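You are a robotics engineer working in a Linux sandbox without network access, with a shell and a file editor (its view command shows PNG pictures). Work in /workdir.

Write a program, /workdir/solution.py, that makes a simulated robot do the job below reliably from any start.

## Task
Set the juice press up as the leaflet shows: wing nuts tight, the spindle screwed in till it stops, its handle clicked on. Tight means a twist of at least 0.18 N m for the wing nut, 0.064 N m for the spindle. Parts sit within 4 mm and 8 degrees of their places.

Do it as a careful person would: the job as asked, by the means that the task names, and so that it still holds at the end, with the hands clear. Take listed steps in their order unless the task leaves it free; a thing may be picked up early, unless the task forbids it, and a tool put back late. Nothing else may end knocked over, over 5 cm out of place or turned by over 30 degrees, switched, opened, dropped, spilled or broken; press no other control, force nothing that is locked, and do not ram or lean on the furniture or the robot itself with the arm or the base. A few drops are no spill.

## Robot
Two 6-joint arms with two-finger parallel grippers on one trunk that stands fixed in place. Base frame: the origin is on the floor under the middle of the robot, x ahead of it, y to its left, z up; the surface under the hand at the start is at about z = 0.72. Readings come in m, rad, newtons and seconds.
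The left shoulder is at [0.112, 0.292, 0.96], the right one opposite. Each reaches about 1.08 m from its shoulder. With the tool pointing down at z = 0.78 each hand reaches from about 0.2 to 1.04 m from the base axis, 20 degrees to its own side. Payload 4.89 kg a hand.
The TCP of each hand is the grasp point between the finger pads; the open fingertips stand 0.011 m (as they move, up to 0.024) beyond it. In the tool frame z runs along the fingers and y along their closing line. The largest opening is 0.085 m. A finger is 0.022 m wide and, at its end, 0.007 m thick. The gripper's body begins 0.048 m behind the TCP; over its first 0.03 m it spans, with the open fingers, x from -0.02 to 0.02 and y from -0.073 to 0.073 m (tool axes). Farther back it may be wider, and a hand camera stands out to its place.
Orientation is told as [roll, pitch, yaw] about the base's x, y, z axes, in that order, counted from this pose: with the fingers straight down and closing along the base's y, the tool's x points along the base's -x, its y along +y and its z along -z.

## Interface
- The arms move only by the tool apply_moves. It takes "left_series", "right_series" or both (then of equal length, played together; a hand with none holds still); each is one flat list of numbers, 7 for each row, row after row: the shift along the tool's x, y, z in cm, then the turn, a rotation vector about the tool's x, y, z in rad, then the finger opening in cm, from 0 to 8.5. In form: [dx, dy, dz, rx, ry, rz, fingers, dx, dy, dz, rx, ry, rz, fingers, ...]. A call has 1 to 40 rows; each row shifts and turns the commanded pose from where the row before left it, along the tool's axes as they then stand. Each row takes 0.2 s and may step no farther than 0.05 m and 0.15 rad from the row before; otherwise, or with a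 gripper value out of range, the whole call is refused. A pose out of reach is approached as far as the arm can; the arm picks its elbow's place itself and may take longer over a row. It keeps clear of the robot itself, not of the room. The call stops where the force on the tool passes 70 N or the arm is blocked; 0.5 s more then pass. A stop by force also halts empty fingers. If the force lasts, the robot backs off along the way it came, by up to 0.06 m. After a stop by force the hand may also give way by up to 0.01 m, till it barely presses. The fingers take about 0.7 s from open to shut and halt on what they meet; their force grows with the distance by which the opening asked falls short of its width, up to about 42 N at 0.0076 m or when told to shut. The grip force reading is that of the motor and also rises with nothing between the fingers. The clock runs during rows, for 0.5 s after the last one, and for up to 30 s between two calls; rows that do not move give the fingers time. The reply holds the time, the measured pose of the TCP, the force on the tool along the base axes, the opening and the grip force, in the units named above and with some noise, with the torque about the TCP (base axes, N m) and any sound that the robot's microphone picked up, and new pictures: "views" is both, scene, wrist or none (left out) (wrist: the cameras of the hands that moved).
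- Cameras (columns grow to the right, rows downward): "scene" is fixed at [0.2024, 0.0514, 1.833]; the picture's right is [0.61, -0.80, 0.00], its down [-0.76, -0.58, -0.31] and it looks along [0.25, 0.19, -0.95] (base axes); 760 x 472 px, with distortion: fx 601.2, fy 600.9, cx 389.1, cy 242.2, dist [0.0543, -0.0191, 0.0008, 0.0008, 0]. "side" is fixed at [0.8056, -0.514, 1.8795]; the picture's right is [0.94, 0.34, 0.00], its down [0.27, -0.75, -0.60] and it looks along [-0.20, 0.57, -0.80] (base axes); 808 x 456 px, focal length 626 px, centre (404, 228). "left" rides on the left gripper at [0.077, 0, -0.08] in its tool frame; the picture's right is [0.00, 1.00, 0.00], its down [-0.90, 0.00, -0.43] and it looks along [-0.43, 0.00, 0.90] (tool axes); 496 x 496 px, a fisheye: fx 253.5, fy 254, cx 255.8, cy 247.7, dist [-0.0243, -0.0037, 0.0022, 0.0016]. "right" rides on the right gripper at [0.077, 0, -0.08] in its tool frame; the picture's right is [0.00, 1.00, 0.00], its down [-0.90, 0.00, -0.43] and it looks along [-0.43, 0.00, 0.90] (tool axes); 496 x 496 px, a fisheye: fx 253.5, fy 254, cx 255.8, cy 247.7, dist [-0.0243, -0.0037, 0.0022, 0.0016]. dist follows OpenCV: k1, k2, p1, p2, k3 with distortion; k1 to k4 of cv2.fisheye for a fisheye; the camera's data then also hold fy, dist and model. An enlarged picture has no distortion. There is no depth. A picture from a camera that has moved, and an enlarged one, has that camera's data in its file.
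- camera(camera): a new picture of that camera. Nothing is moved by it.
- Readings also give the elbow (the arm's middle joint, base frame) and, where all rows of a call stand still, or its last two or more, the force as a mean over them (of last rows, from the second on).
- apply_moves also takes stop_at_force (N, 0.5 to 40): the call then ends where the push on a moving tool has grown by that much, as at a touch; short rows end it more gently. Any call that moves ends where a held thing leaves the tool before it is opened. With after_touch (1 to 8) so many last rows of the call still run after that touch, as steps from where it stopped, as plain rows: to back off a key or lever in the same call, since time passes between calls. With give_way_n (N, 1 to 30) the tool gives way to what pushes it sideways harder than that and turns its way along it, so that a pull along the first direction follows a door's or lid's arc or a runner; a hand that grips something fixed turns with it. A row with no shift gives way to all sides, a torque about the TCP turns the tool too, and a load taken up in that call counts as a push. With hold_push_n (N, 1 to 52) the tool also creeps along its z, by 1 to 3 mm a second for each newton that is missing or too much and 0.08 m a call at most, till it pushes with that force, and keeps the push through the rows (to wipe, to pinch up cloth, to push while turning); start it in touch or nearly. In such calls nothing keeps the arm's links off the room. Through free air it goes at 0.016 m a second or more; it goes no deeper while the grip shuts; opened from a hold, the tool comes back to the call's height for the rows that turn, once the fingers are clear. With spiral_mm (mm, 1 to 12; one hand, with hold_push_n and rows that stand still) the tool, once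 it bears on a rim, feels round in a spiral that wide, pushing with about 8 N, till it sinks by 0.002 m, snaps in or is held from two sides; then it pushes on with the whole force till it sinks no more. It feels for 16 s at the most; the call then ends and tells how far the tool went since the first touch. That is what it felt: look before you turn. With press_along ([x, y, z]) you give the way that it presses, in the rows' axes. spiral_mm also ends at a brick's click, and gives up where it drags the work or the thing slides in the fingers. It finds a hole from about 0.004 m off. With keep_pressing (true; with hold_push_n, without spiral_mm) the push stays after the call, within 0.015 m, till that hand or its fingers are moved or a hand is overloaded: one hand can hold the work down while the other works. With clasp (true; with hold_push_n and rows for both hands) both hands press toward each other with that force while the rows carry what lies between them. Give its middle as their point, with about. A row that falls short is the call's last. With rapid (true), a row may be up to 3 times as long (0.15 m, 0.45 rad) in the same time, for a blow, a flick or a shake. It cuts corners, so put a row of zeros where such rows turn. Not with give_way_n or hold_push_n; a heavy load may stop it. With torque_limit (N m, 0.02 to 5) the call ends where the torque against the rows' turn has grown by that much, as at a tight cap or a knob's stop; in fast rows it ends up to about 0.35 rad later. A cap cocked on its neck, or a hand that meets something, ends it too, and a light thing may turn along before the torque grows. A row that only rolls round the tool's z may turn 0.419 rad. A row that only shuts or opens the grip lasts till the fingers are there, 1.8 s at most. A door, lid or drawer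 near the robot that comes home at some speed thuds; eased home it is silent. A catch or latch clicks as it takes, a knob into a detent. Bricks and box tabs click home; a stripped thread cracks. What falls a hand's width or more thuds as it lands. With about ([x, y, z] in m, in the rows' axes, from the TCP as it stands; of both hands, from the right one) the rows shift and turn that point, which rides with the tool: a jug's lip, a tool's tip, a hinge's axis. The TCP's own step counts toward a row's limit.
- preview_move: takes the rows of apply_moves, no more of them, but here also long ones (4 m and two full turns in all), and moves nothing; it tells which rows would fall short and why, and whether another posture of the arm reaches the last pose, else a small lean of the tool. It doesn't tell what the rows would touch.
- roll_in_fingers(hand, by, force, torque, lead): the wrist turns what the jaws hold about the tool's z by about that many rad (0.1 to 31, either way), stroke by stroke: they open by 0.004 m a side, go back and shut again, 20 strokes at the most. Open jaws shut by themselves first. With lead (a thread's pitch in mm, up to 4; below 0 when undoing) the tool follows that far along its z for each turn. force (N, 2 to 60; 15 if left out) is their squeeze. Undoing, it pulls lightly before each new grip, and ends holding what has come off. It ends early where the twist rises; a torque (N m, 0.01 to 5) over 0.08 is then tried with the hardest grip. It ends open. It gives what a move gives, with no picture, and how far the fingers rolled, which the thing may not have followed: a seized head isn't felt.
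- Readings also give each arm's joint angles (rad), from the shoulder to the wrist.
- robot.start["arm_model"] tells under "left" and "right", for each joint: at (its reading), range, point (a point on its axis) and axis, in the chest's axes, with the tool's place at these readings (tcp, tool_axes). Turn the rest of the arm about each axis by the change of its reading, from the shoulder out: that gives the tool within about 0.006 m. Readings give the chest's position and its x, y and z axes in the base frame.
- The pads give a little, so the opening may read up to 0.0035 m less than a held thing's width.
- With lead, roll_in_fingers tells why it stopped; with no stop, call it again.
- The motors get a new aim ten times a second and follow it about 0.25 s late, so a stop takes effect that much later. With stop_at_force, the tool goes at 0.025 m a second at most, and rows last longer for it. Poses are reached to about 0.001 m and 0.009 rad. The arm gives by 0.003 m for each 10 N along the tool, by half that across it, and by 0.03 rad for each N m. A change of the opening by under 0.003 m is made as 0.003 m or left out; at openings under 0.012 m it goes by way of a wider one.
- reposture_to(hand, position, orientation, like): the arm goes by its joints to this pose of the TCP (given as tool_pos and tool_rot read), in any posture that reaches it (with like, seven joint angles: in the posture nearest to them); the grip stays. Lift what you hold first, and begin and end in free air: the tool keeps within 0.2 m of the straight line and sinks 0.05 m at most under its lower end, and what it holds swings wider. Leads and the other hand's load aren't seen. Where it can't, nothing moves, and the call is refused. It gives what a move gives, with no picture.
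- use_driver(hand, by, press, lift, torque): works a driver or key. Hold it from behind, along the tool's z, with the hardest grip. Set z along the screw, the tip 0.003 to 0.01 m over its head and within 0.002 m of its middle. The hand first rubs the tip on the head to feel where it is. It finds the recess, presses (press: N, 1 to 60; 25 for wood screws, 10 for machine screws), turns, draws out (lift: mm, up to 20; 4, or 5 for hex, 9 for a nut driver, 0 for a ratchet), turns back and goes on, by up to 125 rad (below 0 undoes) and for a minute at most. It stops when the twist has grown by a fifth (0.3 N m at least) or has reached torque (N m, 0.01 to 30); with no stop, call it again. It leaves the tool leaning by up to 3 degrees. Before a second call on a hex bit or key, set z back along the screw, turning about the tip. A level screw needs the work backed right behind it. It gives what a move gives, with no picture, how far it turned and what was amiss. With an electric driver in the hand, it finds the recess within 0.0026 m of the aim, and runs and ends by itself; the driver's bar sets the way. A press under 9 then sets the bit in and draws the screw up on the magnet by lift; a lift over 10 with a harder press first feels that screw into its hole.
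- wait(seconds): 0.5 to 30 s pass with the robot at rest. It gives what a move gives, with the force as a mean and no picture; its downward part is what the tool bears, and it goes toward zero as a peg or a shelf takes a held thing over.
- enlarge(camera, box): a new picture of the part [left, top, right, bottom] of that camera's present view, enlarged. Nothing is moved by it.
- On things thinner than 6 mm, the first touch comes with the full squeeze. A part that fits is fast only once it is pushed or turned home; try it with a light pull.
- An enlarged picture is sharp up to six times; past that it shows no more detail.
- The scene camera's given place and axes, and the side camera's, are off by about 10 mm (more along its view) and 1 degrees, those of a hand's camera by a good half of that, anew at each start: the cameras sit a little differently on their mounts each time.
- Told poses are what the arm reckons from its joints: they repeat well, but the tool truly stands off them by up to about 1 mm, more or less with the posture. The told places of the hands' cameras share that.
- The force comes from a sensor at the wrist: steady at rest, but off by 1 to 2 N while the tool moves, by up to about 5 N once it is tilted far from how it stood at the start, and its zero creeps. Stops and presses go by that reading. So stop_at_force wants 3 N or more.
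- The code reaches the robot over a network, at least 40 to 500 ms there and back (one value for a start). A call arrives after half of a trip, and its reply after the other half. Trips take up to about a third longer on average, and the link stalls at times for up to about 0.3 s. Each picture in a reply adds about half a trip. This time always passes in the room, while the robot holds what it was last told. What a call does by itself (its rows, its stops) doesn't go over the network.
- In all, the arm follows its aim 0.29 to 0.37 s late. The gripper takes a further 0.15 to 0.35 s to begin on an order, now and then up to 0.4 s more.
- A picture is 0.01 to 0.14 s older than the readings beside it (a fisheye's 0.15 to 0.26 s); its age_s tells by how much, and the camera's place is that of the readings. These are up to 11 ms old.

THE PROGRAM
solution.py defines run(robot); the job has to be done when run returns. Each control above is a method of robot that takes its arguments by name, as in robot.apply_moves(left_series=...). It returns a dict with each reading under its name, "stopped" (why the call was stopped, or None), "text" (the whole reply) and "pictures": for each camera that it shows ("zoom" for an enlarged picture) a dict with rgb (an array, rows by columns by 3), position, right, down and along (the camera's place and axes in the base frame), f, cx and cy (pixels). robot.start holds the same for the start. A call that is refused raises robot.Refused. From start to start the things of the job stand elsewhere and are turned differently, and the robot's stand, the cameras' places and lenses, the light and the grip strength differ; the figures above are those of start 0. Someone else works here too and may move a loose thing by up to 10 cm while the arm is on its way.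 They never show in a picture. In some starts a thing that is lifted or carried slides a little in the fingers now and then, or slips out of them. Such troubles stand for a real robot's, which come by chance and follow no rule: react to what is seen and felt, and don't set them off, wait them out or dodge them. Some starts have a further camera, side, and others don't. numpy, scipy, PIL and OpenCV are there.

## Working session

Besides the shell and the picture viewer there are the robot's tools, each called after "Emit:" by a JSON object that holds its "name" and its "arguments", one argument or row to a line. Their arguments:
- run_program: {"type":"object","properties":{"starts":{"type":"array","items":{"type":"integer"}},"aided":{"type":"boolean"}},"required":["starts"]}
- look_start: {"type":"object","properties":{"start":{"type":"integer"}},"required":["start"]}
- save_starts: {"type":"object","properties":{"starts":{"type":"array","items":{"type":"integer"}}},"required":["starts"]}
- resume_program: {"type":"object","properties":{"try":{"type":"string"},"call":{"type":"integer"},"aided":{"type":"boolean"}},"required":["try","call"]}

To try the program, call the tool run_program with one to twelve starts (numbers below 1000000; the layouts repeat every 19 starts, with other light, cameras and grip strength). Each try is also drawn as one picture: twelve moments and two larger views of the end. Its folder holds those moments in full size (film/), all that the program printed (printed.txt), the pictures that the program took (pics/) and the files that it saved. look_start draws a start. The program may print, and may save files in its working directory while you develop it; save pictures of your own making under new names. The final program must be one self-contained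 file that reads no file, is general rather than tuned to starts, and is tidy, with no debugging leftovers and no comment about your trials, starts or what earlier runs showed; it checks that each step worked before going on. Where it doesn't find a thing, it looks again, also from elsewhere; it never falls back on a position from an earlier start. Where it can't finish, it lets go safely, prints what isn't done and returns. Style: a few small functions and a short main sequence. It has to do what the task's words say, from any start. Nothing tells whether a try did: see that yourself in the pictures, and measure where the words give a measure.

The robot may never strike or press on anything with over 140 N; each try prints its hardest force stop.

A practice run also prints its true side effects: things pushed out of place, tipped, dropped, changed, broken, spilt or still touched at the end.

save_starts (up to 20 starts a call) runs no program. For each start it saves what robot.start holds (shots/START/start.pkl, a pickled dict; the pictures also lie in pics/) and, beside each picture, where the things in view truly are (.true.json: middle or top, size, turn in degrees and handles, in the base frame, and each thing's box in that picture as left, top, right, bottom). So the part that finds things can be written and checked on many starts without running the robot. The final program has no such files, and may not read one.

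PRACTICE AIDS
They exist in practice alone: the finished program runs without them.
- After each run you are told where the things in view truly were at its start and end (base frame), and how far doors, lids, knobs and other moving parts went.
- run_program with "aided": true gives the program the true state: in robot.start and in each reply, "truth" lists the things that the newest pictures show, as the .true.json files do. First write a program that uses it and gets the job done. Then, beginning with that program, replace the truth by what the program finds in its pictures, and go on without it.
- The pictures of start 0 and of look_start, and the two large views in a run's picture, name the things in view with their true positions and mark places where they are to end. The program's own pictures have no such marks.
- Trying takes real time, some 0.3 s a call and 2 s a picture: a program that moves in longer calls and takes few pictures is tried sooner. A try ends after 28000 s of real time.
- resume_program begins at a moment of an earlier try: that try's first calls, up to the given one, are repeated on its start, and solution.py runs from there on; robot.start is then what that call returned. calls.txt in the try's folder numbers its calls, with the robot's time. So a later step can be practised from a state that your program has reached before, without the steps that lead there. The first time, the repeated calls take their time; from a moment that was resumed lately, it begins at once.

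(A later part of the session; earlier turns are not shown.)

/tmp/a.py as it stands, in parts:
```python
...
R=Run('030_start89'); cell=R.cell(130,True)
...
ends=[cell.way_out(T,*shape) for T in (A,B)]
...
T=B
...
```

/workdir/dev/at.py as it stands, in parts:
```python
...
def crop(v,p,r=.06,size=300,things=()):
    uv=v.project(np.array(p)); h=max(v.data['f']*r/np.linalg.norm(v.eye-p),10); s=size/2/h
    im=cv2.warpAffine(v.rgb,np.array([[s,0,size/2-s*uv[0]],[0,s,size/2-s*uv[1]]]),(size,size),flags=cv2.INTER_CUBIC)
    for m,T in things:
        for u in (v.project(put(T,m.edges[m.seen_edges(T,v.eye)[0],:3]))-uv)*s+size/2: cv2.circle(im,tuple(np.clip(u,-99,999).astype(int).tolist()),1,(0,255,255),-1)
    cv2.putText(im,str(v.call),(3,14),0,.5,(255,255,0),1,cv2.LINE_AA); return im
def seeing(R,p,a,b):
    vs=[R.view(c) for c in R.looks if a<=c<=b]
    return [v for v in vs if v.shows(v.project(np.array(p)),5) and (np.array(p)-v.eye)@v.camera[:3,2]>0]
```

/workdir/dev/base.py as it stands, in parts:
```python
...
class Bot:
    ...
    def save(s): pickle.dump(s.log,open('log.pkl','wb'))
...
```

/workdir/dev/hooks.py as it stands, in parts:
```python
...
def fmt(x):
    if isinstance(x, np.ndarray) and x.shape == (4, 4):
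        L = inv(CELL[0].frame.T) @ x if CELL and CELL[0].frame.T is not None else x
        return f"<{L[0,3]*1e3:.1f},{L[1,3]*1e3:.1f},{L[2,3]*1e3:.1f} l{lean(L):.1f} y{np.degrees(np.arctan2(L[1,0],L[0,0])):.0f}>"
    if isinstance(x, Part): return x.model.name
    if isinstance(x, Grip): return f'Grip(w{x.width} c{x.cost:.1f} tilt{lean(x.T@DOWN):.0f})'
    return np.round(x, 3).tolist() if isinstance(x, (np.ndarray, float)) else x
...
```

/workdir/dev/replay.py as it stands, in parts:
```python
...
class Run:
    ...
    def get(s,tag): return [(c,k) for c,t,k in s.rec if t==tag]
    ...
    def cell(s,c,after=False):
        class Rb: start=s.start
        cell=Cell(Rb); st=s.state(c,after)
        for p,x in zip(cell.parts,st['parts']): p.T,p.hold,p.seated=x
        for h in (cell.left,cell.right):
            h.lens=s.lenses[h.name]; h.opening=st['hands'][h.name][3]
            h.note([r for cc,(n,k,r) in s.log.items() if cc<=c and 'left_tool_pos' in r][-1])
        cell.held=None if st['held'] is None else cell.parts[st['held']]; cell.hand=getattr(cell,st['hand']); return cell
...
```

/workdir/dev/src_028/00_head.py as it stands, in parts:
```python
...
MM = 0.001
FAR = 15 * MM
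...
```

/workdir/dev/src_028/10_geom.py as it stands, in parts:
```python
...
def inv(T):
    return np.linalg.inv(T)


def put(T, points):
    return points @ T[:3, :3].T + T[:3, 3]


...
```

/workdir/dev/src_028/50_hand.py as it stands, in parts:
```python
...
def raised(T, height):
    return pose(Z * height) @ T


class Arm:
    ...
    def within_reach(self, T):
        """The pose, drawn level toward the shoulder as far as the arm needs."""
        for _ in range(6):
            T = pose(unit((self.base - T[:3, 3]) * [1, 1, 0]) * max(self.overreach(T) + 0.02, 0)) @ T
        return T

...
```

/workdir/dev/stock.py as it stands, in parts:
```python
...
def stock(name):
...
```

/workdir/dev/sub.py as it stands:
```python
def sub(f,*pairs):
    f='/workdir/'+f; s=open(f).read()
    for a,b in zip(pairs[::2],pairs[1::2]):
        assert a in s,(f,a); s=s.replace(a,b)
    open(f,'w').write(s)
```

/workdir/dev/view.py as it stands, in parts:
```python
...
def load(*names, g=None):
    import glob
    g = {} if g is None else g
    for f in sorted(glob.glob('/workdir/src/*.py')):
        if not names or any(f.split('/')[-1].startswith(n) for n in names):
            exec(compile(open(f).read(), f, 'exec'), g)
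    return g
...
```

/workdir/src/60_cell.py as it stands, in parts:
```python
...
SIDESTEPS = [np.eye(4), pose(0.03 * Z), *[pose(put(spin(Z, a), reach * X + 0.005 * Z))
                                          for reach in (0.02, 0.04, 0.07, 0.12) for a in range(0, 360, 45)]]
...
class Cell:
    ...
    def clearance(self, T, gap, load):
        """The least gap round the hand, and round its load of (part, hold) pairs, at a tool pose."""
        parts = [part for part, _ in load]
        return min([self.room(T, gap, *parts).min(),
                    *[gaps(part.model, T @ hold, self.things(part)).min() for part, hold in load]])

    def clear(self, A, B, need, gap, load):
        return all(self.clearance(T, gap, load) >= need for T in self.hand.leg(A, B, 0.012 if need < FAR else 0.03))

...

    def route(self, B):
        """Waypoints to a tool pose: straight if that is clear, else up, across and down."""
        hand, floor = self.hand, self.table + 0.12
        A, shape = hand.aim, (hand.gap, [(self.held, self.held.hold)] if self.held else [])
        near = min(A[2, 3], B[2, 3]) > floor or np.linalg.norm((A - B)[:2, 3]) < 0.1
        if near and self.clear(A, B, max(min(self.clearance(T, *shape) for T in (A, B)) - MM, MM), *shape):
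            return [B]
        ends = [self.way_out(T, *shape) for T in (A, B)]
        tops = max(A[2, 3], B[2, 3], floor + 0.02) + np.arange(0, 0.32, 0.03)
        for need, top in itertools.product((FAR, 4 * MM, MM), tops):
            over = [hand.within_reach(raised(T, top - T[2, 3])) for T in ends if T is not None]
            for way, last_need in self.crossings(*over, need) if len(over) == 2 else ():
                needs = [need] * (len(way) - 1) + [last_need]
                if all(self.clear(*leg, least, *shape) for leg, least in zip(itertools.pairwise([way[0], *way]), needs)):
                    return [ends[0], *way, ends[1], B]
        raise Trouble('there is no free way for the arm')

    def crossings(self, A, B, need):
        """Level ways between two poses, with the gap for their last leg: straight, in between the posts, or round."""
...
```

```bash
cd /workdir; export OMP_NUM_THREADS=1 OPENBLAS_NUM_THREADS=1; cat > /tmp/e.py <<'E'
exec(open('/workdir/dev/sub.py').read())
sub('src/60_cell.py','''    def route(self, B):
''','''    def stand_off(self, T, gap, load):
        """A tool pose, or one close beside it if it leaves the hand little room, as at a wall."""
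        return next((shift @ T for shift in SIDESTEPS[:10] if self.clearance(shift @ T, gap, load) > 5 * MM), T)

    def route(self, B):
''','''        for need, top in itertools.product((FAR, 4 * MM, MM), tops):
            over = [hand.within_reach(raised(T, top - T[2, 3])) for T in ends if T is not None]
            for way, last_need in self.crossings(*over, need) if len(over) == 2 else ():
                needs = [need] * (len(way) - 1) + [last_need]
                if all(self.clear(*leg, least, *shape) for leg, least in zip(itertools.pairwise([way[0], *way]), needs)):
                    return [ends[0], *way, ends[1], B]
''','''        for need, top in itertools.product((FAR, 4 * MM, MM), tops) if all(T is not None for T in ends) else ():
            over = [hand.within_reach(raised(T, top - T[2, 3])) for T in ends]
            for way, last_need in self.crossings(*[self.stand_off(T, *shape) for T in over], need):
                legs, needs = itertools.pairwise([way[0], *way]), [need] * (len(way) - 1) + [last_need]
                if all(self.clear(*leg, least, *shape) for leg, least in zip(legs, needs)):
                    return [ends[0], over[0], *way, over[1], ends[1], B]
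''')
E
python /tmp/e.py; python dev/build.py dev/hooks.py dev/full.py; cat >> /tmp/a.py <<'E'
print('====')
import time; t=time.time(); print([R.fmt(x) for x in cell.route(B)], time.time()-t)
E
python /tmp/a.py | sed -n '/====/,$p';  W=170 dev/n.sh 030_start98 '.' 80 | head -30; cat dev/evalstock.py
```

```text
1917 lines
====
['<-197.1,320.9,51.0 l168.2 y-93>', '<-197.1,320.9,200.0 l168.2 y-93>', '<-211.3,306.8,205.0 l168.2 y-93>', '<-109.9,-16.1,200.0 l168.2 y-105>', '<50.1,-16.1,200.0 l168.2 y-105>', '<50.1,-16.1,200.0 l168.2 y-105>', '<50.1,-16.1,115.8 l168.2 y-105>', '<50.1,-16.1,115.8 l168.2 y-105>'] 0.9331047534942627
[22 33s]  calibrate left [0.675,0.262,0.72] 0.587 [1.538,-0.597,-0.471]
[114 227s]    search TROUBLE the washer was not found
[114 227s]  take_stock <-7.8,-240.6,-0.0 l0.0 y-0> cpu 58s
[114 227s] survey missing [washer] cpu 60s
[118 235s] find pan <29.8,178.6,0.1 l0.0 y172> 0.741
[121 244s] approach Grip(w4 c0.5 tilt45) <29.5,178.6,1.1 l0.0 y172> 0.655 lean 45
[126 254s] close_on gap 4.9 F [-1.9,0.2,-0.5] off [-0.4,0.2,-0.2]
[128 256s] hold <31.8,176.7,21.1 l1.2 y166> moved [1.8,1.0,-2.1] [4.0,1.1,3.8] 0.509 gap 4.9 F [-1.3,0.4,-1.9]
[131 265s] release gap 12.7 F [-1.2,1.0,-0.7]
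[131 265s] TUMBLE FAILED pan the pan slid in the fingers
[138 278s] find pan <33.2,175.0,0.2 l0.0 y167> 0.789
[142 286s] find pan <33.3,175.2,0.5 l0.0 y168> 0.786
[145 292s] approach Grip(w4 c0.5 tilt45) <33.2,175.3,0.1 l0.0 y167> 0.76 lean 45
[150 302s] close_on gap 5.1 F [0.6,-1.2,0.9] off [-0.2,-0.3,-0.7]
[152 304s] hold <27.2,177.3,20.8 l2.0 y175> moved [-4.1,1.3,-4.8] [6.7,-0.9,-4.2] 0.621 gap 5.1 F [0.5,-1.3,-1.0]
[155 313s] release gap 12.7 F [0.3,-1.3,-0.1]
[155 313s] TUMBLE FAILED pan the pan slid in the fingers
[162 325s] find pan <26.3,176.8,0.4 l0.0 y175> 0.767
[166 333s] find pan <26.4,176.8,0.4 l0.0 y175> 0.76
[169 341s] approach Grip(w4 c0.5 tilt45) <26.6,176.9,1.1 l0.0 y175> 0.666 lean 45
[174 350s] close_on gap 4.9 F [-0.8,-0.2,0.0] off [0.4,0.1,-0.0]
[176 353s] hold <25.5,173.9,22.9 l1.7 y175> moved [1.5,0.3,-2.9] [1.1,0.2,-1.1] 0.584 gap 4.9 F [-0.5,-1.3,-2.0]
[179 363s]  hold <-358.8,-201.2,76.4 l122.2 y91> moved [0.1,-0.7,-1.3] [1.1,-0.2,-0.6] 0.662 gap 4.9 F [-2.6,-0.2,-2.3]
[179 363s] carry <-360.1,-200.0,75.1 l122.0 y90> 0.662 lean 78
[182 370s] TUMBLED pan <-358.8,-201.2,76.4 l122.2 y91>
[187 385s] find pan <-397.7,-204.9,-0.0 l0.0 y121> 0.747
[187 385s]  shut_in False wing nut <133.0,-49.9,8.3 l91.7 y-93>
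[191 393s]   find beaker <-183.4,110.7,-0.2 l0.0 y-3> 0.756
[194 397s]   approach Grip(w43 c0.0 tilt0) <-183.3,110.8,-0.0 l0.0 y-5> 0.749 lean 0
[199 406s]   close_on gap 42.4 F [0.0,0.4,1.4] off [0.2,-0.2,0.3]
exec(open('/workdir/dev/stock.py').read())
def truths(n):
    out={}
    for f in glob.glob(f'/workdir/shots/{n%19}/**/*.true.json',recursive=True):
        d=json.load(open(f))
        for t in (d if isinstance(d,list) else d['things']):
            if 'centre' in t: out[(NAMES.get(t['name'],t['name']),tuple(t['centre']))]=t
    return out
for name in sys.argv[1:]:
    t0=time.process_time(); TR=truths(int(name.split('start')[1]))
    R=Run(name); cal,views=survey_views(R); cell=R.cell(cal,True); cell.frame.T=R.F
    for p in cell.parts[1:]: p.T=None
    o=[]
    for p in cell.parts[1:]:
        m=p.model; fits=spot(cell,p,views,put(R.F,-.11*X),.38); p.T,sc=likeliest(cell,p,fits,views)
        if p.T is None: o.append(f'{m.name}:NONE'); continue
        c=put(p.T,(m.corners.min(0)+m.corners.max(0))/2); same=[t for k,t in TR.items() if k[0]==m.name]
        if not same: continue
        t=min(same,key=lambda t:np.linalg.norm(c-t['centre'])); d=np.linalg.norm(c-t['centre'])*1e3; a=abs(lean(p.T)-t['tilt'])
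        if d>4 or a>10 or sc<.38 and m is not BOARD:
            o.append(f'{m.name}:{d:.0f}mm/{a:.0f}d/{sc:.2f}')
            if d>20: o.append(R.fmt(p.T)+str([(round(np.min([np.linalg.norm(put(T,m.middle)-t['centre']) for t in same])*1e3),round(float(s),2),round(float(evidence(cell,p,T,s,views)),1)) for T,s in fits if s>.2]))
    print(name,*o,'cpu %.0f'%(time.process_time()-t0),flush=True)
```

```bash
cd /workdir; export OMP_NUM_THREADS=1 OPENBLAS_NUM_THREADS=1; python dev/evalstock.py 030_start98; grep -n "washer" runs/030_start98/printed.txt | head; cat dev/stock.py | head -30; grep -A16 "start 3\b" all_truth.txt | head -20; ls shots/3 shots/3/pics
```

```text
030_start98 washer:393mm/26d/0.33 <30.5,177.7,0.7 l34.3 y8>[(393, 0.39, 1.7), (124, 0.6, 1.5)] cpu 35
exec(open('/workdir/dev/replay.py').read())
import re
NAMES={'juice beaker':'beaker','juice pan':'pan','press basket':'basket','press handle':'handle'}
def survey_views(R):
    cal=R.get('calibrate')[0][0]; return cal,[R.view(c) for c in sorted(R.looks) if c<=cal][-10:-2]
def stock(name):
    R=Run(name); cal,views=survey_views(R); cell=R.cell(cal,True); cell.frame.T=R.F
    for p in cell.parts[1:]: p.T=None
    final={}
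    for c,t,k in R.rec:
        pass
    out=[]
    for p in cell.parts[1:]:
        p.T,sc=spot(cell,p,views,put(R.F,-.11*X),.38); out.append((p,sc))
    return R,cell,views,out
shots/3:
pics
start.pkl

shots/3/pics:
000_left.json
000_left.png
000_left.true.json
000_right.json
000_right.png
000_right.true.json
000_scene.json
000_scene.png
000_scene.true.json
000_side.json
000_side.png
000_side.true.json
```

```bash
cd /workdir; export OMP_NUM_THREADS=1 OPENBLAS_NUM_THREADS=1; cat > /tmp/b.py <<'E'
exec(open('/workdir/dev/stock.py').read())
R=Run('030_start98'); cell=R.cell(114,True)
for p in cell.parts: print(p.model.name,R.fmt(p.T))
for f in glob.glob('/workdir/shots/3/pics/*.true.json'):
    d=json.load(open(f))
    for t in (d if isinstance(d,list) else d['things']):
        if 'washer' in t['name']: print(f[-20:],t['name'],(put(inv(R.F),np.array(t.get('centre',[0,0,0])))*1e3).round(),t.get('tilt'))
for c,t,k in R.rec:
    if 22<=c<=114 and t not in('look',): print(c,t,{a:(R.fmt(b) if isinstance(b,np.ndarray) and b.shape==(4,4) else b) for a,b in k.items() if a!='state'})
E
python /tmp/b.py | cut -c1-200 | head -70; cat dev/at.py
```

```text
press frame <-0.0,0.0,0.0 l0.0 y0>
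parts board <-7.8,-240.6,-0.0 l0.0 y-0>
cross beam <-175.2,-185.6,14.5 l9.0 y170>
pan <29.9,178.2,0.5 l0.0 y172>
basket <-293.3,161.5,-0.4 l0.0 y-2>
pressing plate <-133.9,258.1,-0.0 l0.0 y1>
beaker <-183.8,110.5,-0.1 l0.0 y-2>
drain disc <-274.7,-301.3,0.3 l0.0 y-0>
spindle <-40.7,-304.8,8.2 l0.0 y0>
handle <-222.6,-52.1,-0.1 l0.0 y90>
wing nut <133.0,-49.9,8.3 l91.7 y-93>
wing nut <198.2,-271.3,9.3 l90.8 y19>
washer <-130.5,-244.8,17.9 l1.3 y-0>
washer None
s/000_side.true.json washer [-130. -180.   19.] 8
s/000_side.true.json washer [-130. -245.   18.] 0
/000_scene.true.json washer [-130. -180.   19.] 8
/000_scene.true.json washer [-130. -245.   18.] 0
/000_right.true.json washer [-130. -180.   19.] 8
/000_right.true.json washer [-130. -245.   18.] 0
s/000_left.true.json washer [-130. -180.   19.] 8
s/000_left.true.json washer [-130. -245.   18.] 0
22 calibrate {}
114 take_stock {}
114 survey {}
exec(open('/workdir/dev/replay.py').read())
exec(open('/workdir/dev/why.py').read())
def crop(v,p,r=.06,size=300,things=()):
    uv=v.project(np.array(p)); h=max(v.data['f']*r/np.linalg.norm(v.eye-p),10); s=size/2/h
    im=cv2.warpAffine(v.rgb,np.array([[s,0,size/2-s*uv[0]],[0,s,size/2-s*uv[1]]]),(size,size),flags=cv2.INTER_CUBIC)
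    for m,T in things:
        for u in (v.project(put(T,m.edges[m.seen_edges(T,v.eye)[0],:3]))-uv)*s+size/2: cv2.circle(im,tuple(np.clip(u,-99,999).astype(int).tolist()),1,(0,255,255),-1)
    cv2.putText(im,str(v.call),(3,14),0,.5,(255,255,0),1,cv2.LINE_AA); return im
def seeing(R,p,a,b):
    vs=[R.view(c) for c in R.looks if a<=c<=b]
    return [v for v in vs if v.shows(v.project(np.array(p)),5) and (np.array(p)-v.eye)@v.camera[:3,2]>0]
```

```bash
cd /workdir; export OMP_NUM_THREADS=1 OPENBLAS_NUM_THREADS=1; cat > /tmp/b.py <<'E'
exec(open('/workdir/dev/at.py').read())
R=Run('030_start98'); cell=R.cell(114,True)
p=put(R.F,np.array([-.130,-.180,.019]))
vs=seeing(R,p,0,114); print([v.call for v in vs])
ims=[crop(v,p,.05,210) for v in vs[:24]]
while len(ims)%6: ims.append(ims[0]*0)
im=np.vstack([np.hstack(ims[i:i+6]) for i in range(0,len(ims),6)])
from PIL import Image; Image.fromarray(im).save('/workdir/pics/m.png')
E
python /tmp/b.py
```

```text
[3, 4, 6, 12, 14, 16, 18, 28, 34, 36, 38, 40, 52, 54, 60, 64, 66, 72, 74, 76, 78]
```

View /workdir/pics/m.png

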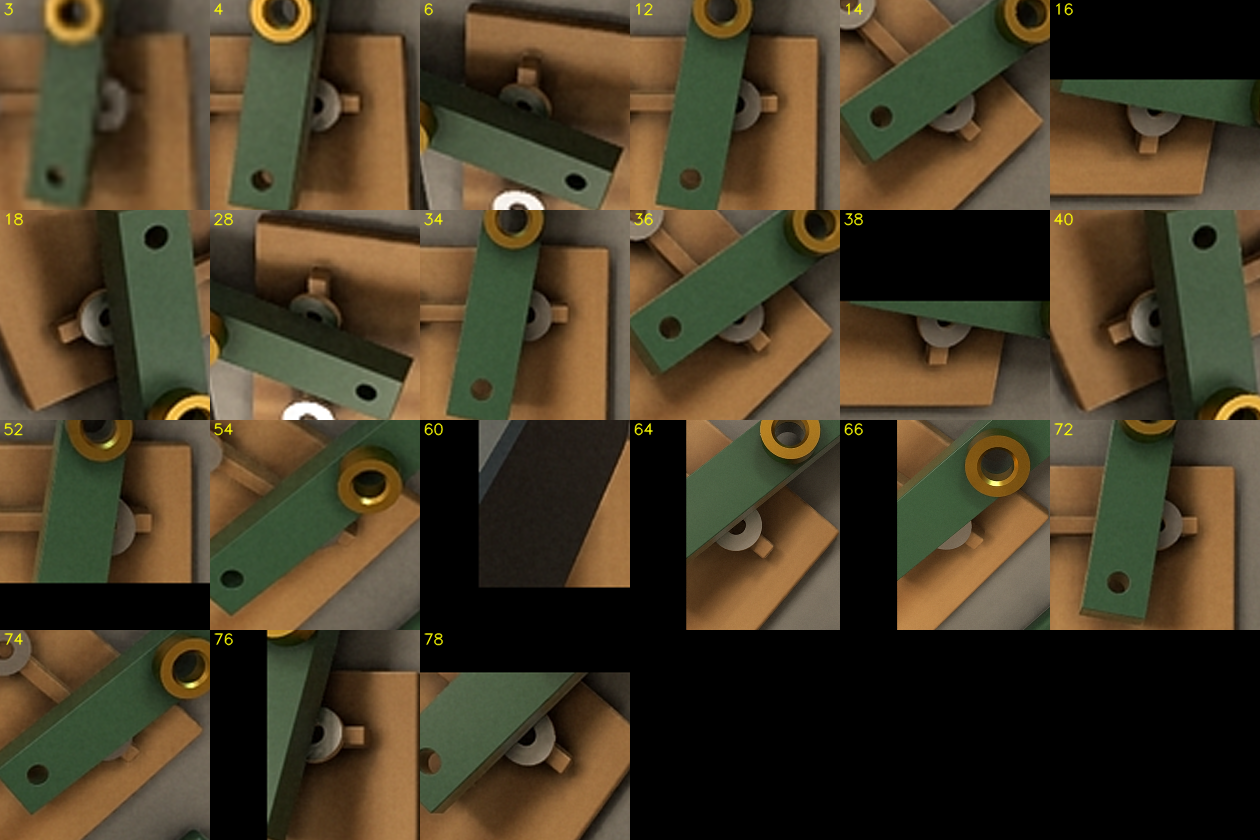

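```bash
cd /workdir; cat src/00_head.py src/10_geom.py src/20_models.py
```

```text
"""Sets the juice press up as its leaflet shows.

Every part is a small model of convex solids. The hand cameras are calibrated on the
press frame; parts are found by colour and placed by fitting their edges; grips are chosen
by checking the hand and arm against all that is known to stand around.
"""
import collections
import contextlib
import functools
import itertools

import cv2
import numpy as np
from scipy.spatial import ConvexHull
from scipy.spatial.transform import Rotation

MM = 0.001
FAR = 15 * MM
X, Y, Z = np.eye(3)


class Trouble(Exception):
    """A step did not work out."""


# ---------------------------------------------------------------- poses and solids

def pose(at=(0, 0, 0), turn=(0, 0, 0)):
    """4x4 pose from a place and a rotation vector."""
    T = np.eye(4)
    T[:3, :3] = cv2.Rodrigues(np.array(turn, float))[0]
    T[:3, 3] = at
    return T


def spin(axis, degrees):
    return pose(turn=axis * np.radians(degrees))


def inv(T):
    return np.linalg.inv(T)


def put(T, points):
    return points @ T[:3, :3].T + T[:3, 3]


def unit(v):
    return v / (np.linalg.norm(v, axis=-1, keepdims=True) + 1e-12)


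def turn_of(T):
    return Rotation.from_matrix(T[:3, :3]).as_rotvec()


def apart(A, B):
    """Distance and angle between two poses."""
    return np.linalg.norm(A[:3, 3] - B[:3, 3]), np.linalg.norm(turn_of(inv(A) @ B))


def lean(T):
    """Angle of a pose's z from the vertical, in degrees."""
    return np.degrees(np.arccos(np.clip(T[2, 2], -1, 1)))


def level(T):
    """The pose stood upright, by the least turn."""
    return pose(T[:3, 3], unit(np.cross(T[:3, 2], Z)) * np.radians(lean(T))) @ pose(turn=turn_of(T))


def lathe(*rings, at=(0, 0, 0), axis=Z):
    """Corners of a turned body from (radius, height) pairs, in mm."""
    n = 48 if max(r for r, _ in rings) > 18 else 24
    a = np.arange(n) * 2 * np.pi / n
    rim = np.c_[np.cos(a), np.sin(a)] / np.cos(np.pi / n) ** 0.7
    points = np.vstack([np.c_[r * rim, np.full(n, z)] for r, z in rings])
    return np.roll(points, np.argmax(axis) + 1, axis=1) + at


def block(xs, ys, zs, T=np.eye(4)):
    """Corners of a box from its spans, in mm."""
    return put(T, np.array(list(itertools.product(xs, ys, zs)), float))


class Solid:
    """A convex body, perhaps with bores along z, as bounding planes and edge samples."""

    def __init__(self, corners, colour=None, bores=(), drawn=True):
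        self.corners, self.colour, self.drawn = corners * MM, colour, drawn
        self.half = np.ptp(self.corners, axis=0) / 2
        self.middle = self.corners.min(0) + self.half
        self.radius = np.linalg.norm(self.corners - self.middle, axis=1).max()
        self.planes, self.edges = self.outline(self.corners, drawn)
        self.bores, self.bore_corners = [], [bore * MM for bore in bores]
        for bore in self.bore_corners:
            planes, edges = self.outline(bore)
            self.bores.append(planes[abs(planes[:, 2]) < 0.9])
            edges = edges[edges[:, 12] > 0]
            edges[:, 6:12] = np.tile(Z, 2) * np.sign(edges[:, 8:9] + edges[:, 11:12])
            self.edges = np.vstack([self.edges, edges])

    @staticmethod
    def outline(corners, drawn=True):
        """Planes, and rows of (point, tangent, two face normals, is a crease, length)."""
        hull, rows = ConvexHull(corners), []
        for i, j in ((i, j) for i, js in enumerate(hull.neighbors) for j in js if j > i and drawn):
            m, n = hull.equations[[i, j], :3]
            if m @ n < 0.9999:
                a, b = corners[np.intersect1d(hull.simplices[i], hull.simplices[j])]
                length = np.linalg.norm(b - a)
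                count = int(np.clip(np.ceil(np.sqrt(length / MM) * 1.5 - 2), 1, 20))
                rows += [np.r_[a + (b - a) * (k + 0.5) / count, unit(b - a), m, n, m @ n < 0.85,
                               length / count] for k in range(count)]
        return np.unique(hull.equations.round(7), axis=0), np.reshape(rows, (-1, 14))

    def hides(self, points, eye):
        """Which points this body hides from the eye."""
        def span(planes):
            height = planes[:, :3] @ eye + planes[:, 3]
            slope = (points - eye) @ planes[:, :3].T
            t = -height / np.where(abs(slope) < 1e-12, 1e-12, slope)
            return (np.where(slope < 0, t, 0).max(1).clip(0),
                    np.where(slope >= 0, t, 1).min(1).clip(None, 1))
        enter, leave = span(self.planes)
        hidden = (leave - enter) * np.linalg.norm(points - eye, axis=1) > 0.6 * MM
        for bore in self.bores:
            first, last = span(bore)
            hidden &= (first > enter + 0.002) | (last < leave - 0.002)
        return hidden

    def distance(self, points):
        """Distance of points from the body; negative inside."""
        d = (points @ self.planes[:, :3].T + self.planes[:, 3]).max(1)
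        for bore in self.bores:
            d = np.maximum(d, -(points @ bore[:, :3].T + bore[:, 3]).max(1))
        return d


class Model:
    """A rigid thing made of solids.

    colour is the one to search it by, fold its symmetry about its z (0 if round), rests are
    the turns in which it may lie, and tips those from which it settles upright when let go.
    """

    def __init__(self, name, *solids, colour=None, fold=0, rests=(), tips=()):
        self.name, self.solids, self.colour, self.fold = name, solids, colour, fold
        self.rests, self.tips = [np.eye(4), *rests], list(tips)
        self.edges = np.vstack([s.edges for s in solids])
        self.owner = np.concatenate([np.full(len(s.edges), i) for i, s in enumerate(solids)])
        self.corners = np.vstack([s.corners for s in solids])
        self.middle = Z * (self.corners[:, 2].min() + self.corners[:, 2].max()) / 2
        self.radius = np.linalg.norm(self.corners - self.middle, axis=1).max()
        skin = np.vstack([self.corners, self.edges[:, :3]])
        self.skin = skin[np.unique(np.round(skin / (4 * MM)), axis=0, return_index=True)[1]]

    def hides(self, T, points, eye):
        back = inv(T)
        points, eye = put(back, points), put(back, eye)
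        way, hidden = unit(points - eye), np.zeros(len(points), bool)
        for s in self.solids:
            off = s.middle - eye
            near = ~hidden & (off @ off - (way @ off) ** 2 < s.radius ** 2)
            if near.any():
                hidden[near] = s.hides(points[near], eye)
        return hidden

    def distance(self, T, points):
        points = put(inv(T), points)
        return np.min([s.distance(points) for s in self.solids], axis=0)

    def gaps(self, T, points):
        """For each solid, its distance from the nearest of the points, up to FAR."""
        points = put(inv(T), points)
        near = [points[(abs(points - s.middle) < s.half + FAR).all(1)] for s in self.solids]
        return [min(s.distance(p).min(), FAR) if len(p) else FAR for s, p in zip(self.solids, near)]

    def seen_edges(self, T, eye, others=()):
        """Indices of the edge samples that show from the eye, and which of them are outline."""
        sight = put(inv(T), eye) - self.edges[:, :3]
        a, b = ((sight * self.edges[:, k:k + 3]).sum(1) > 0 for k in (6, 9))
        shown = np.flatnonzero((a != b) | (self.edges[:, 12] > 0) & a & b)
        for model, at in [(self, T), *others]:
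            shown = shown[~model.hides(at, put(T, self.edges[shown, :3]), eye)]
        return shown, (a != b)[shown]


def gaps(model, T, things):
    """Distances, up to FAR, between a model and each solid of the things."""
    skin, middle, found = put(T, model.skin), put(T, model.middle), [FAR]
    for other, at in things:
        if np.linalg.norm(put(at, other.middle) - middle) < other.radius + model.radius + FAR:
            found += [*other.gaps(at, skin), min(model.gaps(T, put(at, other.skin)))]
    return np.array(found)


# ---------------------------------------------------------------- the kit and the bench (mm, z up)

def hole(radius, low, high, x=0, y=0):
    return lathe((radius, low), (radius, high), at=(x, y, 0))


def wing(side):
    outline = [(6.8, 3.5), (13.8, 5.2), (18.8, 14.1), (16.9, 20.9), (11.2, 20.9), (6.8, 12)]
    return Solid(np.array([(side * x, y, z) for x, z in outline for y in (-1.7, 1.7)]), 'brass')


def easel(ys):
    return Solid(np.array([(x, y, z) for x, z in [(156, 0), (307, 270), (380, 270), (380, 0)] for y in ys]))


ON_SIDE, OVER = spin(X, 90), spin(X, 180)
POST_Y, POST_TOP, STUD_TOP, BASE_TOP, PEDESTAL_TOP, RING_X, TABLE_EDGE = 78.1, 196, 230, 12, 62, -91.4, -430
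FRAME = Model(
    'press frame',
    Solid(block((-119, 65), (-99, 99), (0, BASE_TOP)), 'green'),
    Solid(lathe((47.3, 12), (47.3, 56.5)), 'green'),
    Solid(lathe((63, 56.5), (63, PEDESTAL_TOP)), 'green'),
    Solid(lathe((26, 12), (26, 16), at=(RING_X, 0, 0)), 'green', [hole(22.2, 12, 16, RING_X)]),
    *[Solid(lathe((4.6, 12), (4.6, 14), at=(x, y, 0))) for x in (-106.5, 52.2) for y in (-85.2, 85.2)],
    *[Solid(lathe((2, 62), (2, 70.8), at=(-59.3, y, 0))) for y in (-8.5, 8.5)],
    *[Solid(block((55.1, 62.1), (-6, 6), (62, 70.6), spin(Z, a)), 'green') for a in (45, 135, 225, 315)],
    *[Solid(lathe(*rings, at=(0, y, 0)), colour) for y in (-POST_Y, POST_Y) for colour, *rings in (
        ('green', (13.1, 12), (13.1, 27.3)), (None, (7.9, 27.3), (7.9, POST_TOP)),
        (None, (3.85, POST_TOP), (3.85, STUD_TOP - 1.3), (3.2, STUD_TOP - 0.3)))],
    colour='green', fold=1)
# The frame is bolted down, so the bench, its walls, the leaflets and the other kit are given from it.
BENCH = Model(
    'bench',
    Solid(block((TABLE_EDGE, 400), (-1200, 400), (-50, 0))),
    Solid(block((-1500, 500), (383, 600), (-700, 900))),
    Solid(block((378, 600), (-1500, 600), (-700, 900))),
    easel((-224, 204)), easel((-935, -505)),
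    Solid(block((-158, 155), (-590, -371), (0, 13))),
    Solid(block((-153, 135), (-590, -394), (0, 70))),
    Solid(lathe((28, -470), (28, -380), at=(-56, 0, 40), axis=Y)),
    Solid(block((-143, -131), (-400, -380), (0, 46))),
    Solid(block((-200, 155), (-1100, -600), (0, 260))))
SOCKET, SOCKET_DEPTH = np.array([-32.8, -64.8, 8]) * MM, 33 * MM
BOARD = Model(
    'parts board',
    Solid(block((-152.4, 152.4), (-99.8, 99.8), (0, 8)), 'wood'),
    Solid(block((-126.6, -118.8), (-29, 84), (8, 17)), 'wood'),
    *[Solid(block((97.3, 148), (y - 5, y + 5), (8, 18)), 'wood') for y in (-50, 50)],
    Solid(lathe((13, 8), (13, 40.5), at=(-32.8, -64.8, 0)), 'wood', [hole(7.6, 8, 40.5, -32.8, -64.8)]),
    colour='wood', fold=1)
BEAKER = Model(
    'beaker', Solid(lathe((19.7, 0), (22.1, 42.4)), 'orange', [hole(18.9, 3, 42.4)]),
    Solid(lathe((19.4, 0), (19.4, 3)), 'orange', drawn=False), colour='orange', rests=[spin(X, 87), OVER])
SPOUT = Model('spout', Solid(lathe((5.2, -81.5), (5.2, -54), at=(0, 0, 8.8), axis=X)))
PAN = Model(
    'pan',
    Solid(lathe((54.6, 0), (54.6, 21.5)), None, [hole(50.6, 3, 21.5)]),
    Solid(lathe((54.7, 21.5), (54.7, 23.9)), 'blue', [hole(50.6, 21.5, 23.9)]),
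    Solid(lathe((50.6, 0), (50.6, 3)), drawn=False),
    Solid(lathe((7.7, 3), (7.7, 7.5), (6.4, 9))), *SPOUT.solids,
    colour='blue', fold=1, rests=[OVER], tips=[spin(Y, 45), spin(Y, 65)])
DISC = Model('drain disc', Solid(lathe((30, 0), (30, 10.2)), 'black', [hole(10.2, 0, 10.2)]), colour='black')
BASKET = Model(
    'basket',
    Solid(lathe((43.8, 0), (43.8, 73.5)), 'red', [hole(41, 20, 73.5)], drawn=False),
    Solid(lathe((43.8, 0), (43.8, 73.5)), None, [hole(41, 20, 73.5)]),
    Solid(lathe((43.8, 9), (43.8, 58.5)), 'holes', drawn=False),
    Solid(lathe((42, 0), (42, 5)), None, [hole(31, 0, 5)], drawn=False),
    Solid(lathe((40.9, 5), (40.9, 58.7)), 'red', drawn=False),
    colour='red', rests=[ON_SIDE])
PLATE = Model('pressing plate', Solid(lathe((40, 0), (40, 8)), 'wood'),
              Solid(lathe((12.1, 8), (12.1, 30.3), (11, 31.5)), 'wood'), colour='wood',
              rests=[spin(X, 140)], tips=[spin(X, 50)])
BEAM = Model(
    'cross beam',
    Solid(block((-92.2, 92.2), (-14, 14), (0, 16)), 'green', [hole(4.7, 0, 16, x) for x in (-POST_Y, POST_Y)]),
    Solid(lathe((13, 16), (13, 26.2)), 'brass', [hole(8, 16, 26.2)]),
    colour='green', fold=2, rests=[ON_SIDE], tips=[spin(X, 45)])
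WASHER = Model('washer', Solid(lathe((12.05, 0), (12.05, 3.2)), 'grey', [hole(4.5, 0, 3.2)]))
NUT = Model('wing nut', Solid(lathe((8.4, 0), (8.4, 12)), 'brass', [hole(4.6, 0, 12)]), wing(1), wing(-1),
            colour='brass', fold=2, rests=[ON_SIDE])
SPINDLE = Model(
    'spindle',
    Solid(lathe((3.6, 0), (4.85, 1.5), (4.85, 29.5))), Solid(lathe((5.5, 29.5), (5.5, 85.7))),
    Solid(lathe((12.9, 85.7), (13.9, 86.7), (13.9, 100.7), (12.9, 101.7)), 'black'),
    Solid(lathe((5, 101.7), (5, 113))), colour='black', rests=[spin(X, 84.4)])
HANDLE = Model(
    'handle',
    Solid(lathe((13, 0), (13, 16.2), (11.1, 18.4)), 'red', [hole(5.6, 0, 12)]),
    Solid(lathe((5.7, 12), (5.7, 18.4)), 'red', drawn=False),
    Solid(lathe((4.75, -42), (4.75, 42), at=(0, 0, 10), axis=X), 'red'),
    *[Solid(lathe((4.75, s * 40.2), (7.7, s * 43.2), (7.7, s * 49.2), (4.5, s * 52.2), at=(0, 0, 10), axis=X), 'red')
      for s in (-1, 1)],
    colour='red', fold=2, rests=[OVER, ON_SIDE], tips=[spin(X, 40), spin(Y, 62), spin(Y, 76)])


def fingertip(gap):
    """How far the fingertips stand beyond the TCP at an opening (both in mm)."""
    return np.interp(gap, [0, 20, 40, 60, 72, 85], [23.7, 23.9, 22.3, 18.5, 15.2, 10.7])


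@functools.cache
def jaws(gap):
    """The palm, the fingers and their links at an opening (mm), in the tool frame."""
    tip, y = fingertip(gap), gap / 2
    links = [(13, y, tip - 38), (13, y + 15, tip - 38), (14, y + 33, tip - 46), (20, y, tip - 56),
             (20, 64 + y / 4, -73 - y / 2), (20, 0, -95), (20, 45, -103)]
    finger = [block((-11, 11), (y, y + 7.5), (tip - 38, tip)), block((-9, 9), (y, y + 14), (tip - 38, tip - 7)),
              np.array([(side * a, b, c) for a, b, c in links for side in (-1, 1)])]
    return Model('jaws', *[Solid(f * [1, side, 1]) for f in finger for side in (-1, 1)], PALM)


def pad(inner, outer):
    outline = [(11, -26.75), (11, 5.9), (9.55, 9.25), (6.2, 10.7)]
    return Solid(np.array([(side * x, y, z) for x, z in outline for side in (-1, 1) for y in (inner, outer)]))


OPEN_PADS = Model('pads', *[pad(side * y, side * (y + thick)) for side in (-1, 1) for y, thick in ((42.7, 1.5), (44.2, 5))])
MOUNT = pose((0.077, 0, -0.08)) @ spin(Y, -25.5) @ spin(Z, 90)
PALM = Solid(np.vstack([block((-20, 20), (-22, 22), (-103, -48)), block((-36, 36), (-22, 22), (-103, -62))]))
HAND_BODY = [Solid(lathe((39, -200), (39, -100))), Solid(block((35, 100), (-16, 16), (-128, -82))),
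             Solid(block((-58, -30), (-20, 20), (-130, -84)))]
IDLE_HAND = Model('other hand', Solid(lathe((75, 25), (105, -80), (105, -310))))


@functools.cache
def gripper(gap):
    """The whole hand with its camera."""
    return Model('hand', *jaws(gap).solids, *HAND_BODY)
```

```bash
cd /workdir; cat src/30_view.py src/40_find.py; cat dev/lint.py; cat dev/build.py
```

```text
# ---------------------------------------------------------------- pictures and fitting

# hue range (degrees), least saturation, most saturation, most brightness against the table's
COLOURS = {'red': (-22, 10, 0.48, 1, 9), 'orange': (9, 27, 0.48, 1, 9), 'brass': (30, 62, 0.70, 1, 9),
           'wood': (20, 46, 0.36, 0.70, 9), 'green': (95, 180, 0.22, 1, 9), 'blue': (200, 260, 0.28, 1, 9),
           'black': (-180, 360, 0, 0.45, 0.7), 'grey': (-180, 360, 0, 0.25, 9)}
READING_NOISE = 1.2 * MM, 0.006


def told_pose(picture):
    axes = np.array([picture['right'], picture['down'], picture['along']]).T
    return pose(picture['position'], Rotation.from_matrix(axes).as_rotvec())


class Lens:
    """A hand's camera: its told mount and its error on it, both in the tool frame, and the table's colour in it."""

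    def __init__(self, picture, tool):
        self.mount, self.error = inv(tool) @ told_pose(picture), np.eye(4)
        if np.all(np.less(apart(self.mount, MOUNT), READING_NOISE)):
            self.mount = MOUNT
        rgb = picture['rgb'].reshape(-1, 3).astype(np.float32) + 1
        grey = rgb[(rgb.min(1) > 50) & (rgb.min(1) > 0.7 * rgb.max(1))]
        self.table = np.median(grey, axis=0)


class View:
    """One picture, the tool pose it was taken at, and the jaws that cover some of it."""

    def __init__(self, picture, lens, gap):
        self.data, self.rgb, self.lens = picture, picture['rgb'], lens
        self.tool = told_pose(picture) @ inv(lens.mount)
        self.size, self.maps, self.cover = self.rgb.shape[1::-1], {}, [(jaws(round(gap)), self.tool)]

    @property
    def camera(self):
        return self.tool @ self.lens.error @ self.lens.mount

    @property
    def eye(self):
        return self.camera[:3, 3]

    def project(self, points):
        """Pixel positions of points in the base frame."""
        d, (x, y, z) = self.data, put(inv(self.camera), points).T
        k, r = d.get('dist', np.zeros(5)), np.hypot(x, y) + 1e-12
        if d.get('model') == 'fisheye':
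            t = np.arctan2(r, z)
            gain = t * np.polyval([k[3], k[2], k[1], k[0], 1], t * t) / r
        else:
            z = np.maximum(z, 0.01)
            gain = np.polyval([k[4], k[1], k[0], 1], np.minimum(r / z, 1) ** 2) / z
        return np.stack([x * gain * d['f'] + d['cx'], y * gain * d.get('fy', d['f']) + d['cy']], -1) - 0.5

    def shows(self, pixels, margin=2):
        return np.all((pixels > margin) & (pixels < np.subtract(self.size, margin + 1)), axis=-1)

    def colour(self, name):
        """Map from 0 to 1 of where the picture has this colour."""
        if name not in self.maps:
            self.maps[name] = self.holes() if name == 'holes' else self.tint(*COLOURS[name])
        return self.maps[name]

    def tint(self, low, high, pale, deep, bright):
        rgb = cv2.GaussianBlur(self.rgb.astype(np.float32), (0, 0), 0.8) / self.lens.table
        hue, sat, value = cv2.split(cv2.cvtColor(rgb, cv2.COLOR_RGB2HSV))
        hue = (hue - (low + high) / 2 + 180) % 360 - 180
        slack = np.minimum.reduce([((high - low) / 2 - abs(hue)) / 6, (bright - value) / 0.2,
                                   (sat - pale) / 0.1 + (pale == 0), (deep - sat) / 0.1 + (deep == 1)])
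        return np.clip(slack + 0.5, 0, 1)

    def holes(self):
        """Where small dark dots crowd on something bright."""
        grey = cv2.GaussianBlur((self.rgb.astype(np.float32) / self.lens.table).mean(2), (0, 0), 0.5)
        cross = np.eye(2 * int(self.data['f'] * 0.011) + 3, dtype=np.uint8)
        lines = cross, np.fliplr(cross), np.ones_like(cross[:1]), np.ones_like(cross[:, :1])
        ground = np.min([cv2.morphologyEx(grey, cv2.MORPH_CLOSE, line) for line in lines], axis=0)
        dots = np.clip((0.88 * ground - grey) / 0.15, 0, 1) * (ground > 0.6)
        return np.clip(cv2.GaussianBlur(dots, (0, 0), 0.55 * len(cross)) / 0.07, 0, 1)

    def tones(self, octave):
        """The picture with even noise in light and dark, blurred for a search step of 2**octave."""
        if octave not in self.maps:
            tones = np.sqrt(self.rgb.astype(np.float32) / self.lens.table + 0.02)
            tones = 1.8 * tones - 0.8 * tones.mean(2, keepdims=True)
            self.maps[octave] = cv2.GaussianBlur(tones, (0, 0), 0.7 * 2 ** octave)
        return self.maps[octave]


def sample(image, pixels):
    return cv2.remap(image, pixels.astype(np.float32), None, cv2.INTER_LINEAR,
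                     borderMode=cv2.BORDER_REPLICATE)


class Trace:
    """A model's visible edge samples in one view, and the picture's edges across each of them."""

    def __init__(self, model, T, view, reach, others):
        index, outline = model.seen_edges(T, view.eye, [*others, *view.cover])
        pixels = view.project(put(T, model.edges[index, :3]))
        keep = view.shows(pixels, 4)
        self.view, self.edges, self.pixels, self.weight = view, model.edges[index[keep]], pixels[keep], np.zeros(0)
        if not keep.any():
            return
        points, outline, owner = put(T, self.edges[:, :3]), outline[keep], model.owner[index[keep]]
        along = view.project(points + self.edges[:, 3:6] @ T[:3, :3].T * MM) - self.pixels
        scale = view.data['f'] / np.linalg.norm(points - view.eye, axis=1).mean()
        self.weight = np.sqrt(np.linalg.norm(along, axis=1) * self.edges[:, 13] / MM).clip(0, 5)
        self.weight *= np.where(outline, 1, 0.6)
        along = unit(along)
        across = along[:, ::-1] * [1, -1]
        out = view.project(points + (self.edges[:, 6:9] + self.edges[:, 9:12]) @ T[:3, :3].T * MM)
        self.across = across * np.where(((out - self.pixels) * across).sum(1) < 0, -1, 1)[:, None]
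        self.spread = max(reach * scale, 0.9)
        octave = int(np.clip(np.round(np.log2(self.spread / 4)), 0, 3))
        steps = np.arange(-14, 15) * 2.0 ** octave
        line = self.pixels[:, None] + self.across[:, None] * steps[:, None]
        left, mid, right = (sample(view.tones(octave), line + along[:, None] * s * 1.5 * 2 ** octave)
                            for s in (-1, 0, 1))
        rise = np.linalg.norm(np.gradient(left + mid + right, axis=1), axis=2) / 3
        rise = np.maximum(rise - np.linalg.norm(right - left, axis=2) / 3, 0)
        before, here, after = rise[:, :-2], rise[:, 1:-1], rise[:, 2:]
        shift = np.clip((after - before) / (2 * (2 * here - before - after) + 1e-9), -0.5, 0.5)
        self.offsets = steps[1:-1] + shift * 2 ** octave
        self.strength = ((here >= before) & (here > after)) * here ** 2 / (here ** 2 + 0.03 ** 2)
        for i, solid in enumerate(model.solids):
            rows = (outline | (not solid.drawn)) & (owner == i)
            if solid.colour in COLOURS and rows.any():
                aside = self.across[rows, None] * 2.5 * 2 ** octave
                inner, outer = (sample(view.colour(solid.colour), line[rows, 1:-1] + s * aside) for s in (-1, 1))
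                self.strength[rows] *= 0.25 + 0.75 * (inner if solid.drawn else abs(inner - outer))

    def shifts(self, T):
        return ((self.view.project(put(T, self.edges[:, :3])) - self.pixels) * self.across).sum(1)

    def match(self, T):
        """For each sample: how far the best edge lies from it, and how well that edge supports it."""
        gaps = self.offsets - self.shifts(T)[:, None]
        support = self.strength * np.exp(-0.5 * (gaps / self.spread) ** 2)
        best = np.arange(len(gaps)), support.argmax(1)
        return gaps[best], support[best]


def nudge(model, T, step):
    """T shifted and turned, along the base axes, about the model's middle."""
    middle = put(T, model.middle)
    return pose(middle + step[:3], step[3:]) @ pose(-middle) @ T


def fit(model, T, views, freedom, reaches, others=(), mount=()):
    """Moves a model onto its edges in the views; returns the pose and a score from 0 to 1.

    freedom is how far the pose may be off (3 shifts, 3 turns) and reaches are the search widths,
    coarse to fine. If the mount is given a freedom too, the camera's error is solved for as well.
    """
    spread, error = np.r_[freedom, mount] + 1e-7, views[0].lens.error
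    state, score = np.zeros(len(spread)), 0

    def placed(state):
        if len(mount):
            views[0].lens.error = pose(state[6:9], state[9:]) @ error
        return nudge(model, T, state[:6])

    for reach in reaches:
        traces = [Trace(model, placed(state), view, reach, others) for view in views]
        traces = [t for t in traces if len(t.edges)]
        if sum(len(t.edges) for t in traces) < 12:
            return placed(state), 0
        slopes = np.array([np.concatenate([t.shifts(at) / t.spread for at in [placed(state + step)] for t in traces])
                           for step in np.eye(len(state)) * 1e-5]).T / 1e-5
        for _ in range(4):
            at = placed(state)
            gaps, support = np.hstack([np.divide(t.match(at), [[t.spread], [1]]) for t in traces])
            weight = np.concatenate([t.weight for t in traces])
            pull = slopes.T * support * weight / 4
            state = state + np.linalg.solve(pull @ slopes + np.diag(spread ** -2.0),
                                            pull @ gaps - state / spread ** 2)
        score = support @ weight / weight.sum()
    return placed(state), score


# ---------------------------------------------------------------- searching by colour and outline

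def outline_mask(size, pixels):
    mask = np.zeros(size[::-1], np.uint8)
    hull = cv2.convexHull(np.round(np.clip(pixels, -3000, 3000) * 8).astype(np.int32))
    return cv2.fillConvexPoly(mask, hull, 1, shift=3) > 0


def free_pixels(view, things, colour):
    """1 where neither the hand nor a known thing of this colour shows in the view."""
    taken = np.zeros(view.size[::-1], np.uint8)
    solids = [(s, T) for model, T in things for s in model.solids if colour and s.colour == colour]
    for solid, T in solids + [(s, T) for model, T in view.cover for s in model.solids]:
        corners = put(T, solid.corners)
        if ((corners - view.eye) @ view.camera[:3, 2]).min() > 0.01:
            taken |= outline_mask(view.size, view.project(corners))
    return 1 - cv2.dilate(taken, np.ones((3, 3), np.uint8)).astype(np.float32)


def grain(image):
    """The direction of the edge at each pixel, as a vector of the doubled angle, no longer than 1."""
    dy, dx = np.gradient(np.atleast_3d(image), axis=(0, 1))
    xx, yy, xy = ((a * b).sum(2) for a, b in ((dx, dx), (dy, dy), (dx, dy)))
    return np.dstack([xx - yy, 2 * xy]) / (xx + yy + 0.03 ** 2)[..., None]


class Grid:
    """A level square raster over the table."""

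    def __init__(self, middle, half, step):
        line = np.arange(-int(half / step), int(half / step) + 1) * step
        self.step, self.xy = step, np.stack(np.meshgrid(middle[0] + line, middle[1] + line), -1)

    def spread(self, function, z):
        """A smooth function of points, over the raster at height z."""
        sparse = np.c_[cv2.resize(self.xy, (64, 64)).reshape(-1, 2), np.full(64 * 64, z)]
        return cv2.resize(function(sparse).reshape(64, 64, -1), self.xy.shape[:2])

    def gather(self, views, weights, colour, z):
        """Where the views show a colour, and their grain, laid on the plane at height z."""
        total, count = np.array([0.035, 0, 0]), 0.1
        for view, weight in zip(views, weights):
            pixels = self.spread(view.project, z)
            weight = (sample(weight, pixels) * view.shows(pixels))[..., None]
            tones = sample(view.tones(int(self.step > 2 * MM)), pixels)
            total = total + np.dstack([sample(view.colour(colour or 'grey'), pixels), grain(tones)]) * weight
            count = count + weight
        return (total / count).astype(np.float32)


def template(model, T, colour, step):
    """Weights for a gathered raster that answer to the model as seen from above."""
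    half = int((model.radius + 8 * MM) / step)
    size, middle = (2 * half + 1,) * 2, put(T, model.middle)[:2]
    paint, palette = np.zeros(size), [0, *COLOURS, 'holes', None]
    for solid in sorted(model.solids, key=lambda s: put(T, s.corners)[:, 2].max().round(5)):
        mask = outline_mask(size, (put(T, solid.corners)[:, :2] - middle) / step + half)
        for bore in solid.bore_corners if abs(T[2, 2]) > 0.9 else ():
            mask &= ~outline_mask(size, (put(T, bore)[:, :2] - middle) / step + half)
        paint[mask] = palette.index(solid.colour)
    own = np.uint8(paint == palette.index(colour)) * bool(colour)
    ring = cv2.dilate(own, np.ones((2 * int(np.ceil(5 * MM / step)) + 1,) * 2, np.uint8)) - own
    edges = cv2.GaussianBlur(grain(paint), (0, 0), 0.8)
    return np.float32(np.dstack([own / (own.sum() + 1) - 0.7 * ring / (ring.sum() + 1), edges / np.hypot(*edges.T).sum()]))


def resting(model, rest, floor):
    """The pose in which the model lies in this turn with its middle over the origin."""
    x, y, _ = put(rest, model.middle)
    return pose((-x, -y, floor - put(rest, model.corners)[:, 2].min())) @ rest


def matches(model, rest, views, middle, half, floors, known=()):
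    """Poses in which the model's look from above matches the views, with how well, best first."""
    grid, found = Grid(middle, half + model.radius, np.clip(model.radius / 18, 1.4 * MM, 4 * MM)), []
    colour = 'holes' if model is BASKET and lean(rest) > 45 else model.colour
    weights = [free_pixels(view, known, colour) for view in views]
    sweep = 360 if abs(rest[2, 2]) < 0.99 else 360 // model.fold if model.fold and model is not PAN else 1
    poses = [spin(Z, a) @ resting(model, rest, 0) for a in range(0, sweep, 12)]
    kernels = [template(model, T, colour, grid.step) for T in poses]
    edges = model.edges[model.seen_edges(poses[0], Z)[0]]
    height = np.average(put(poses[0], edges[:, :3])[:, 2], weights=edges[:, 13])
    for floor in floors:
        image = grid.gather(views, weights, colour, floor + height)
        for T, kernel in zip(poses, kernels):
            match = sum(cv2.filter2D(image[..., k], -1, kernel[..., k], borderType=cv2.BORDER_CONSTANT) for k in range(3))
            peaks = np.argwhere((match == cv2.dilate(match, np.ones((9, 9)))) & (match > 0.15))
            found += [(pose((*grid.xy[i, j], floor)) @ T, match[i, j])
                      for i, j in sorted(peaks, key=lambda peak: -match[tuple(peak)])[:8]]
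    return sorted(found, key=lambda match: -match[1])


def distinct(model, found, count=4):
    """The best few of some matches that differ from each other in place or in the way they lie."""
    poses, found = [], sorted(found, key=lambda match: -match[1])
    for T, match in found:
        if len(poses) < count and match > 0.6 * found[0][1] and not any(
                np.linalg.norm(put(T - other, model.middle)[:2]) < min(model.radius, 0.06)
                and T[:3, 2] @ other[:3, 2] > 0.6 for other in poses):
            poses.append(T)
    return poses


import ast,builtins,sys,symtable
src=open('/workdir/solution.py').read(); t=ast.parse(src)
top=symtable.symtable(src,'s','exec'); G={s.get_name() for s in top.get_symbols() if s.is_assigned() or s.is_imported() or s.is_namespace()}
used=set()
def walk(tb):
    for s in tb.get_symbols():
        if s.is_global() and s.is_referenced():
            used.add(s.get_name())
            if s.get_name() not in G and not hasattr(builtins,s.get_name()): print('undefined',s.get_name(),'in',tb.get_name())
        if tb.get_type()=='function' and s.is_local() and not s.is_referenced() and not s.is_free() and s.get_name() not in ('_','self') and not any(s.get_name() in [x.get_name() for x in c.get_symbols()] for c in tb.get_children()): print('unused',s.get_name(),'in',tb.get_name())
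    for c in tb.get_children(): walk(c)
walk(top)
print('unused globals',sorted(G-used-{s.get_name() for s in top.get_symbols() if s.is_referenced()}))
print('long lines',[i+1 for i,l in enumerate(src.splitlines()) if len(l)>120])
import sys, glob
src=''.join(open(f).read() for f in sorted(glob.glob('/workdir/src/*.py'))).rstrip('\n')+'\n'
for f in sys.argv[1:]: src+='\n\n'+open(f).read()
compile(src,'solution.py','exec'); open('/workdir/solution.py','w').write(src); print(src.count('\n'),'lines')
```

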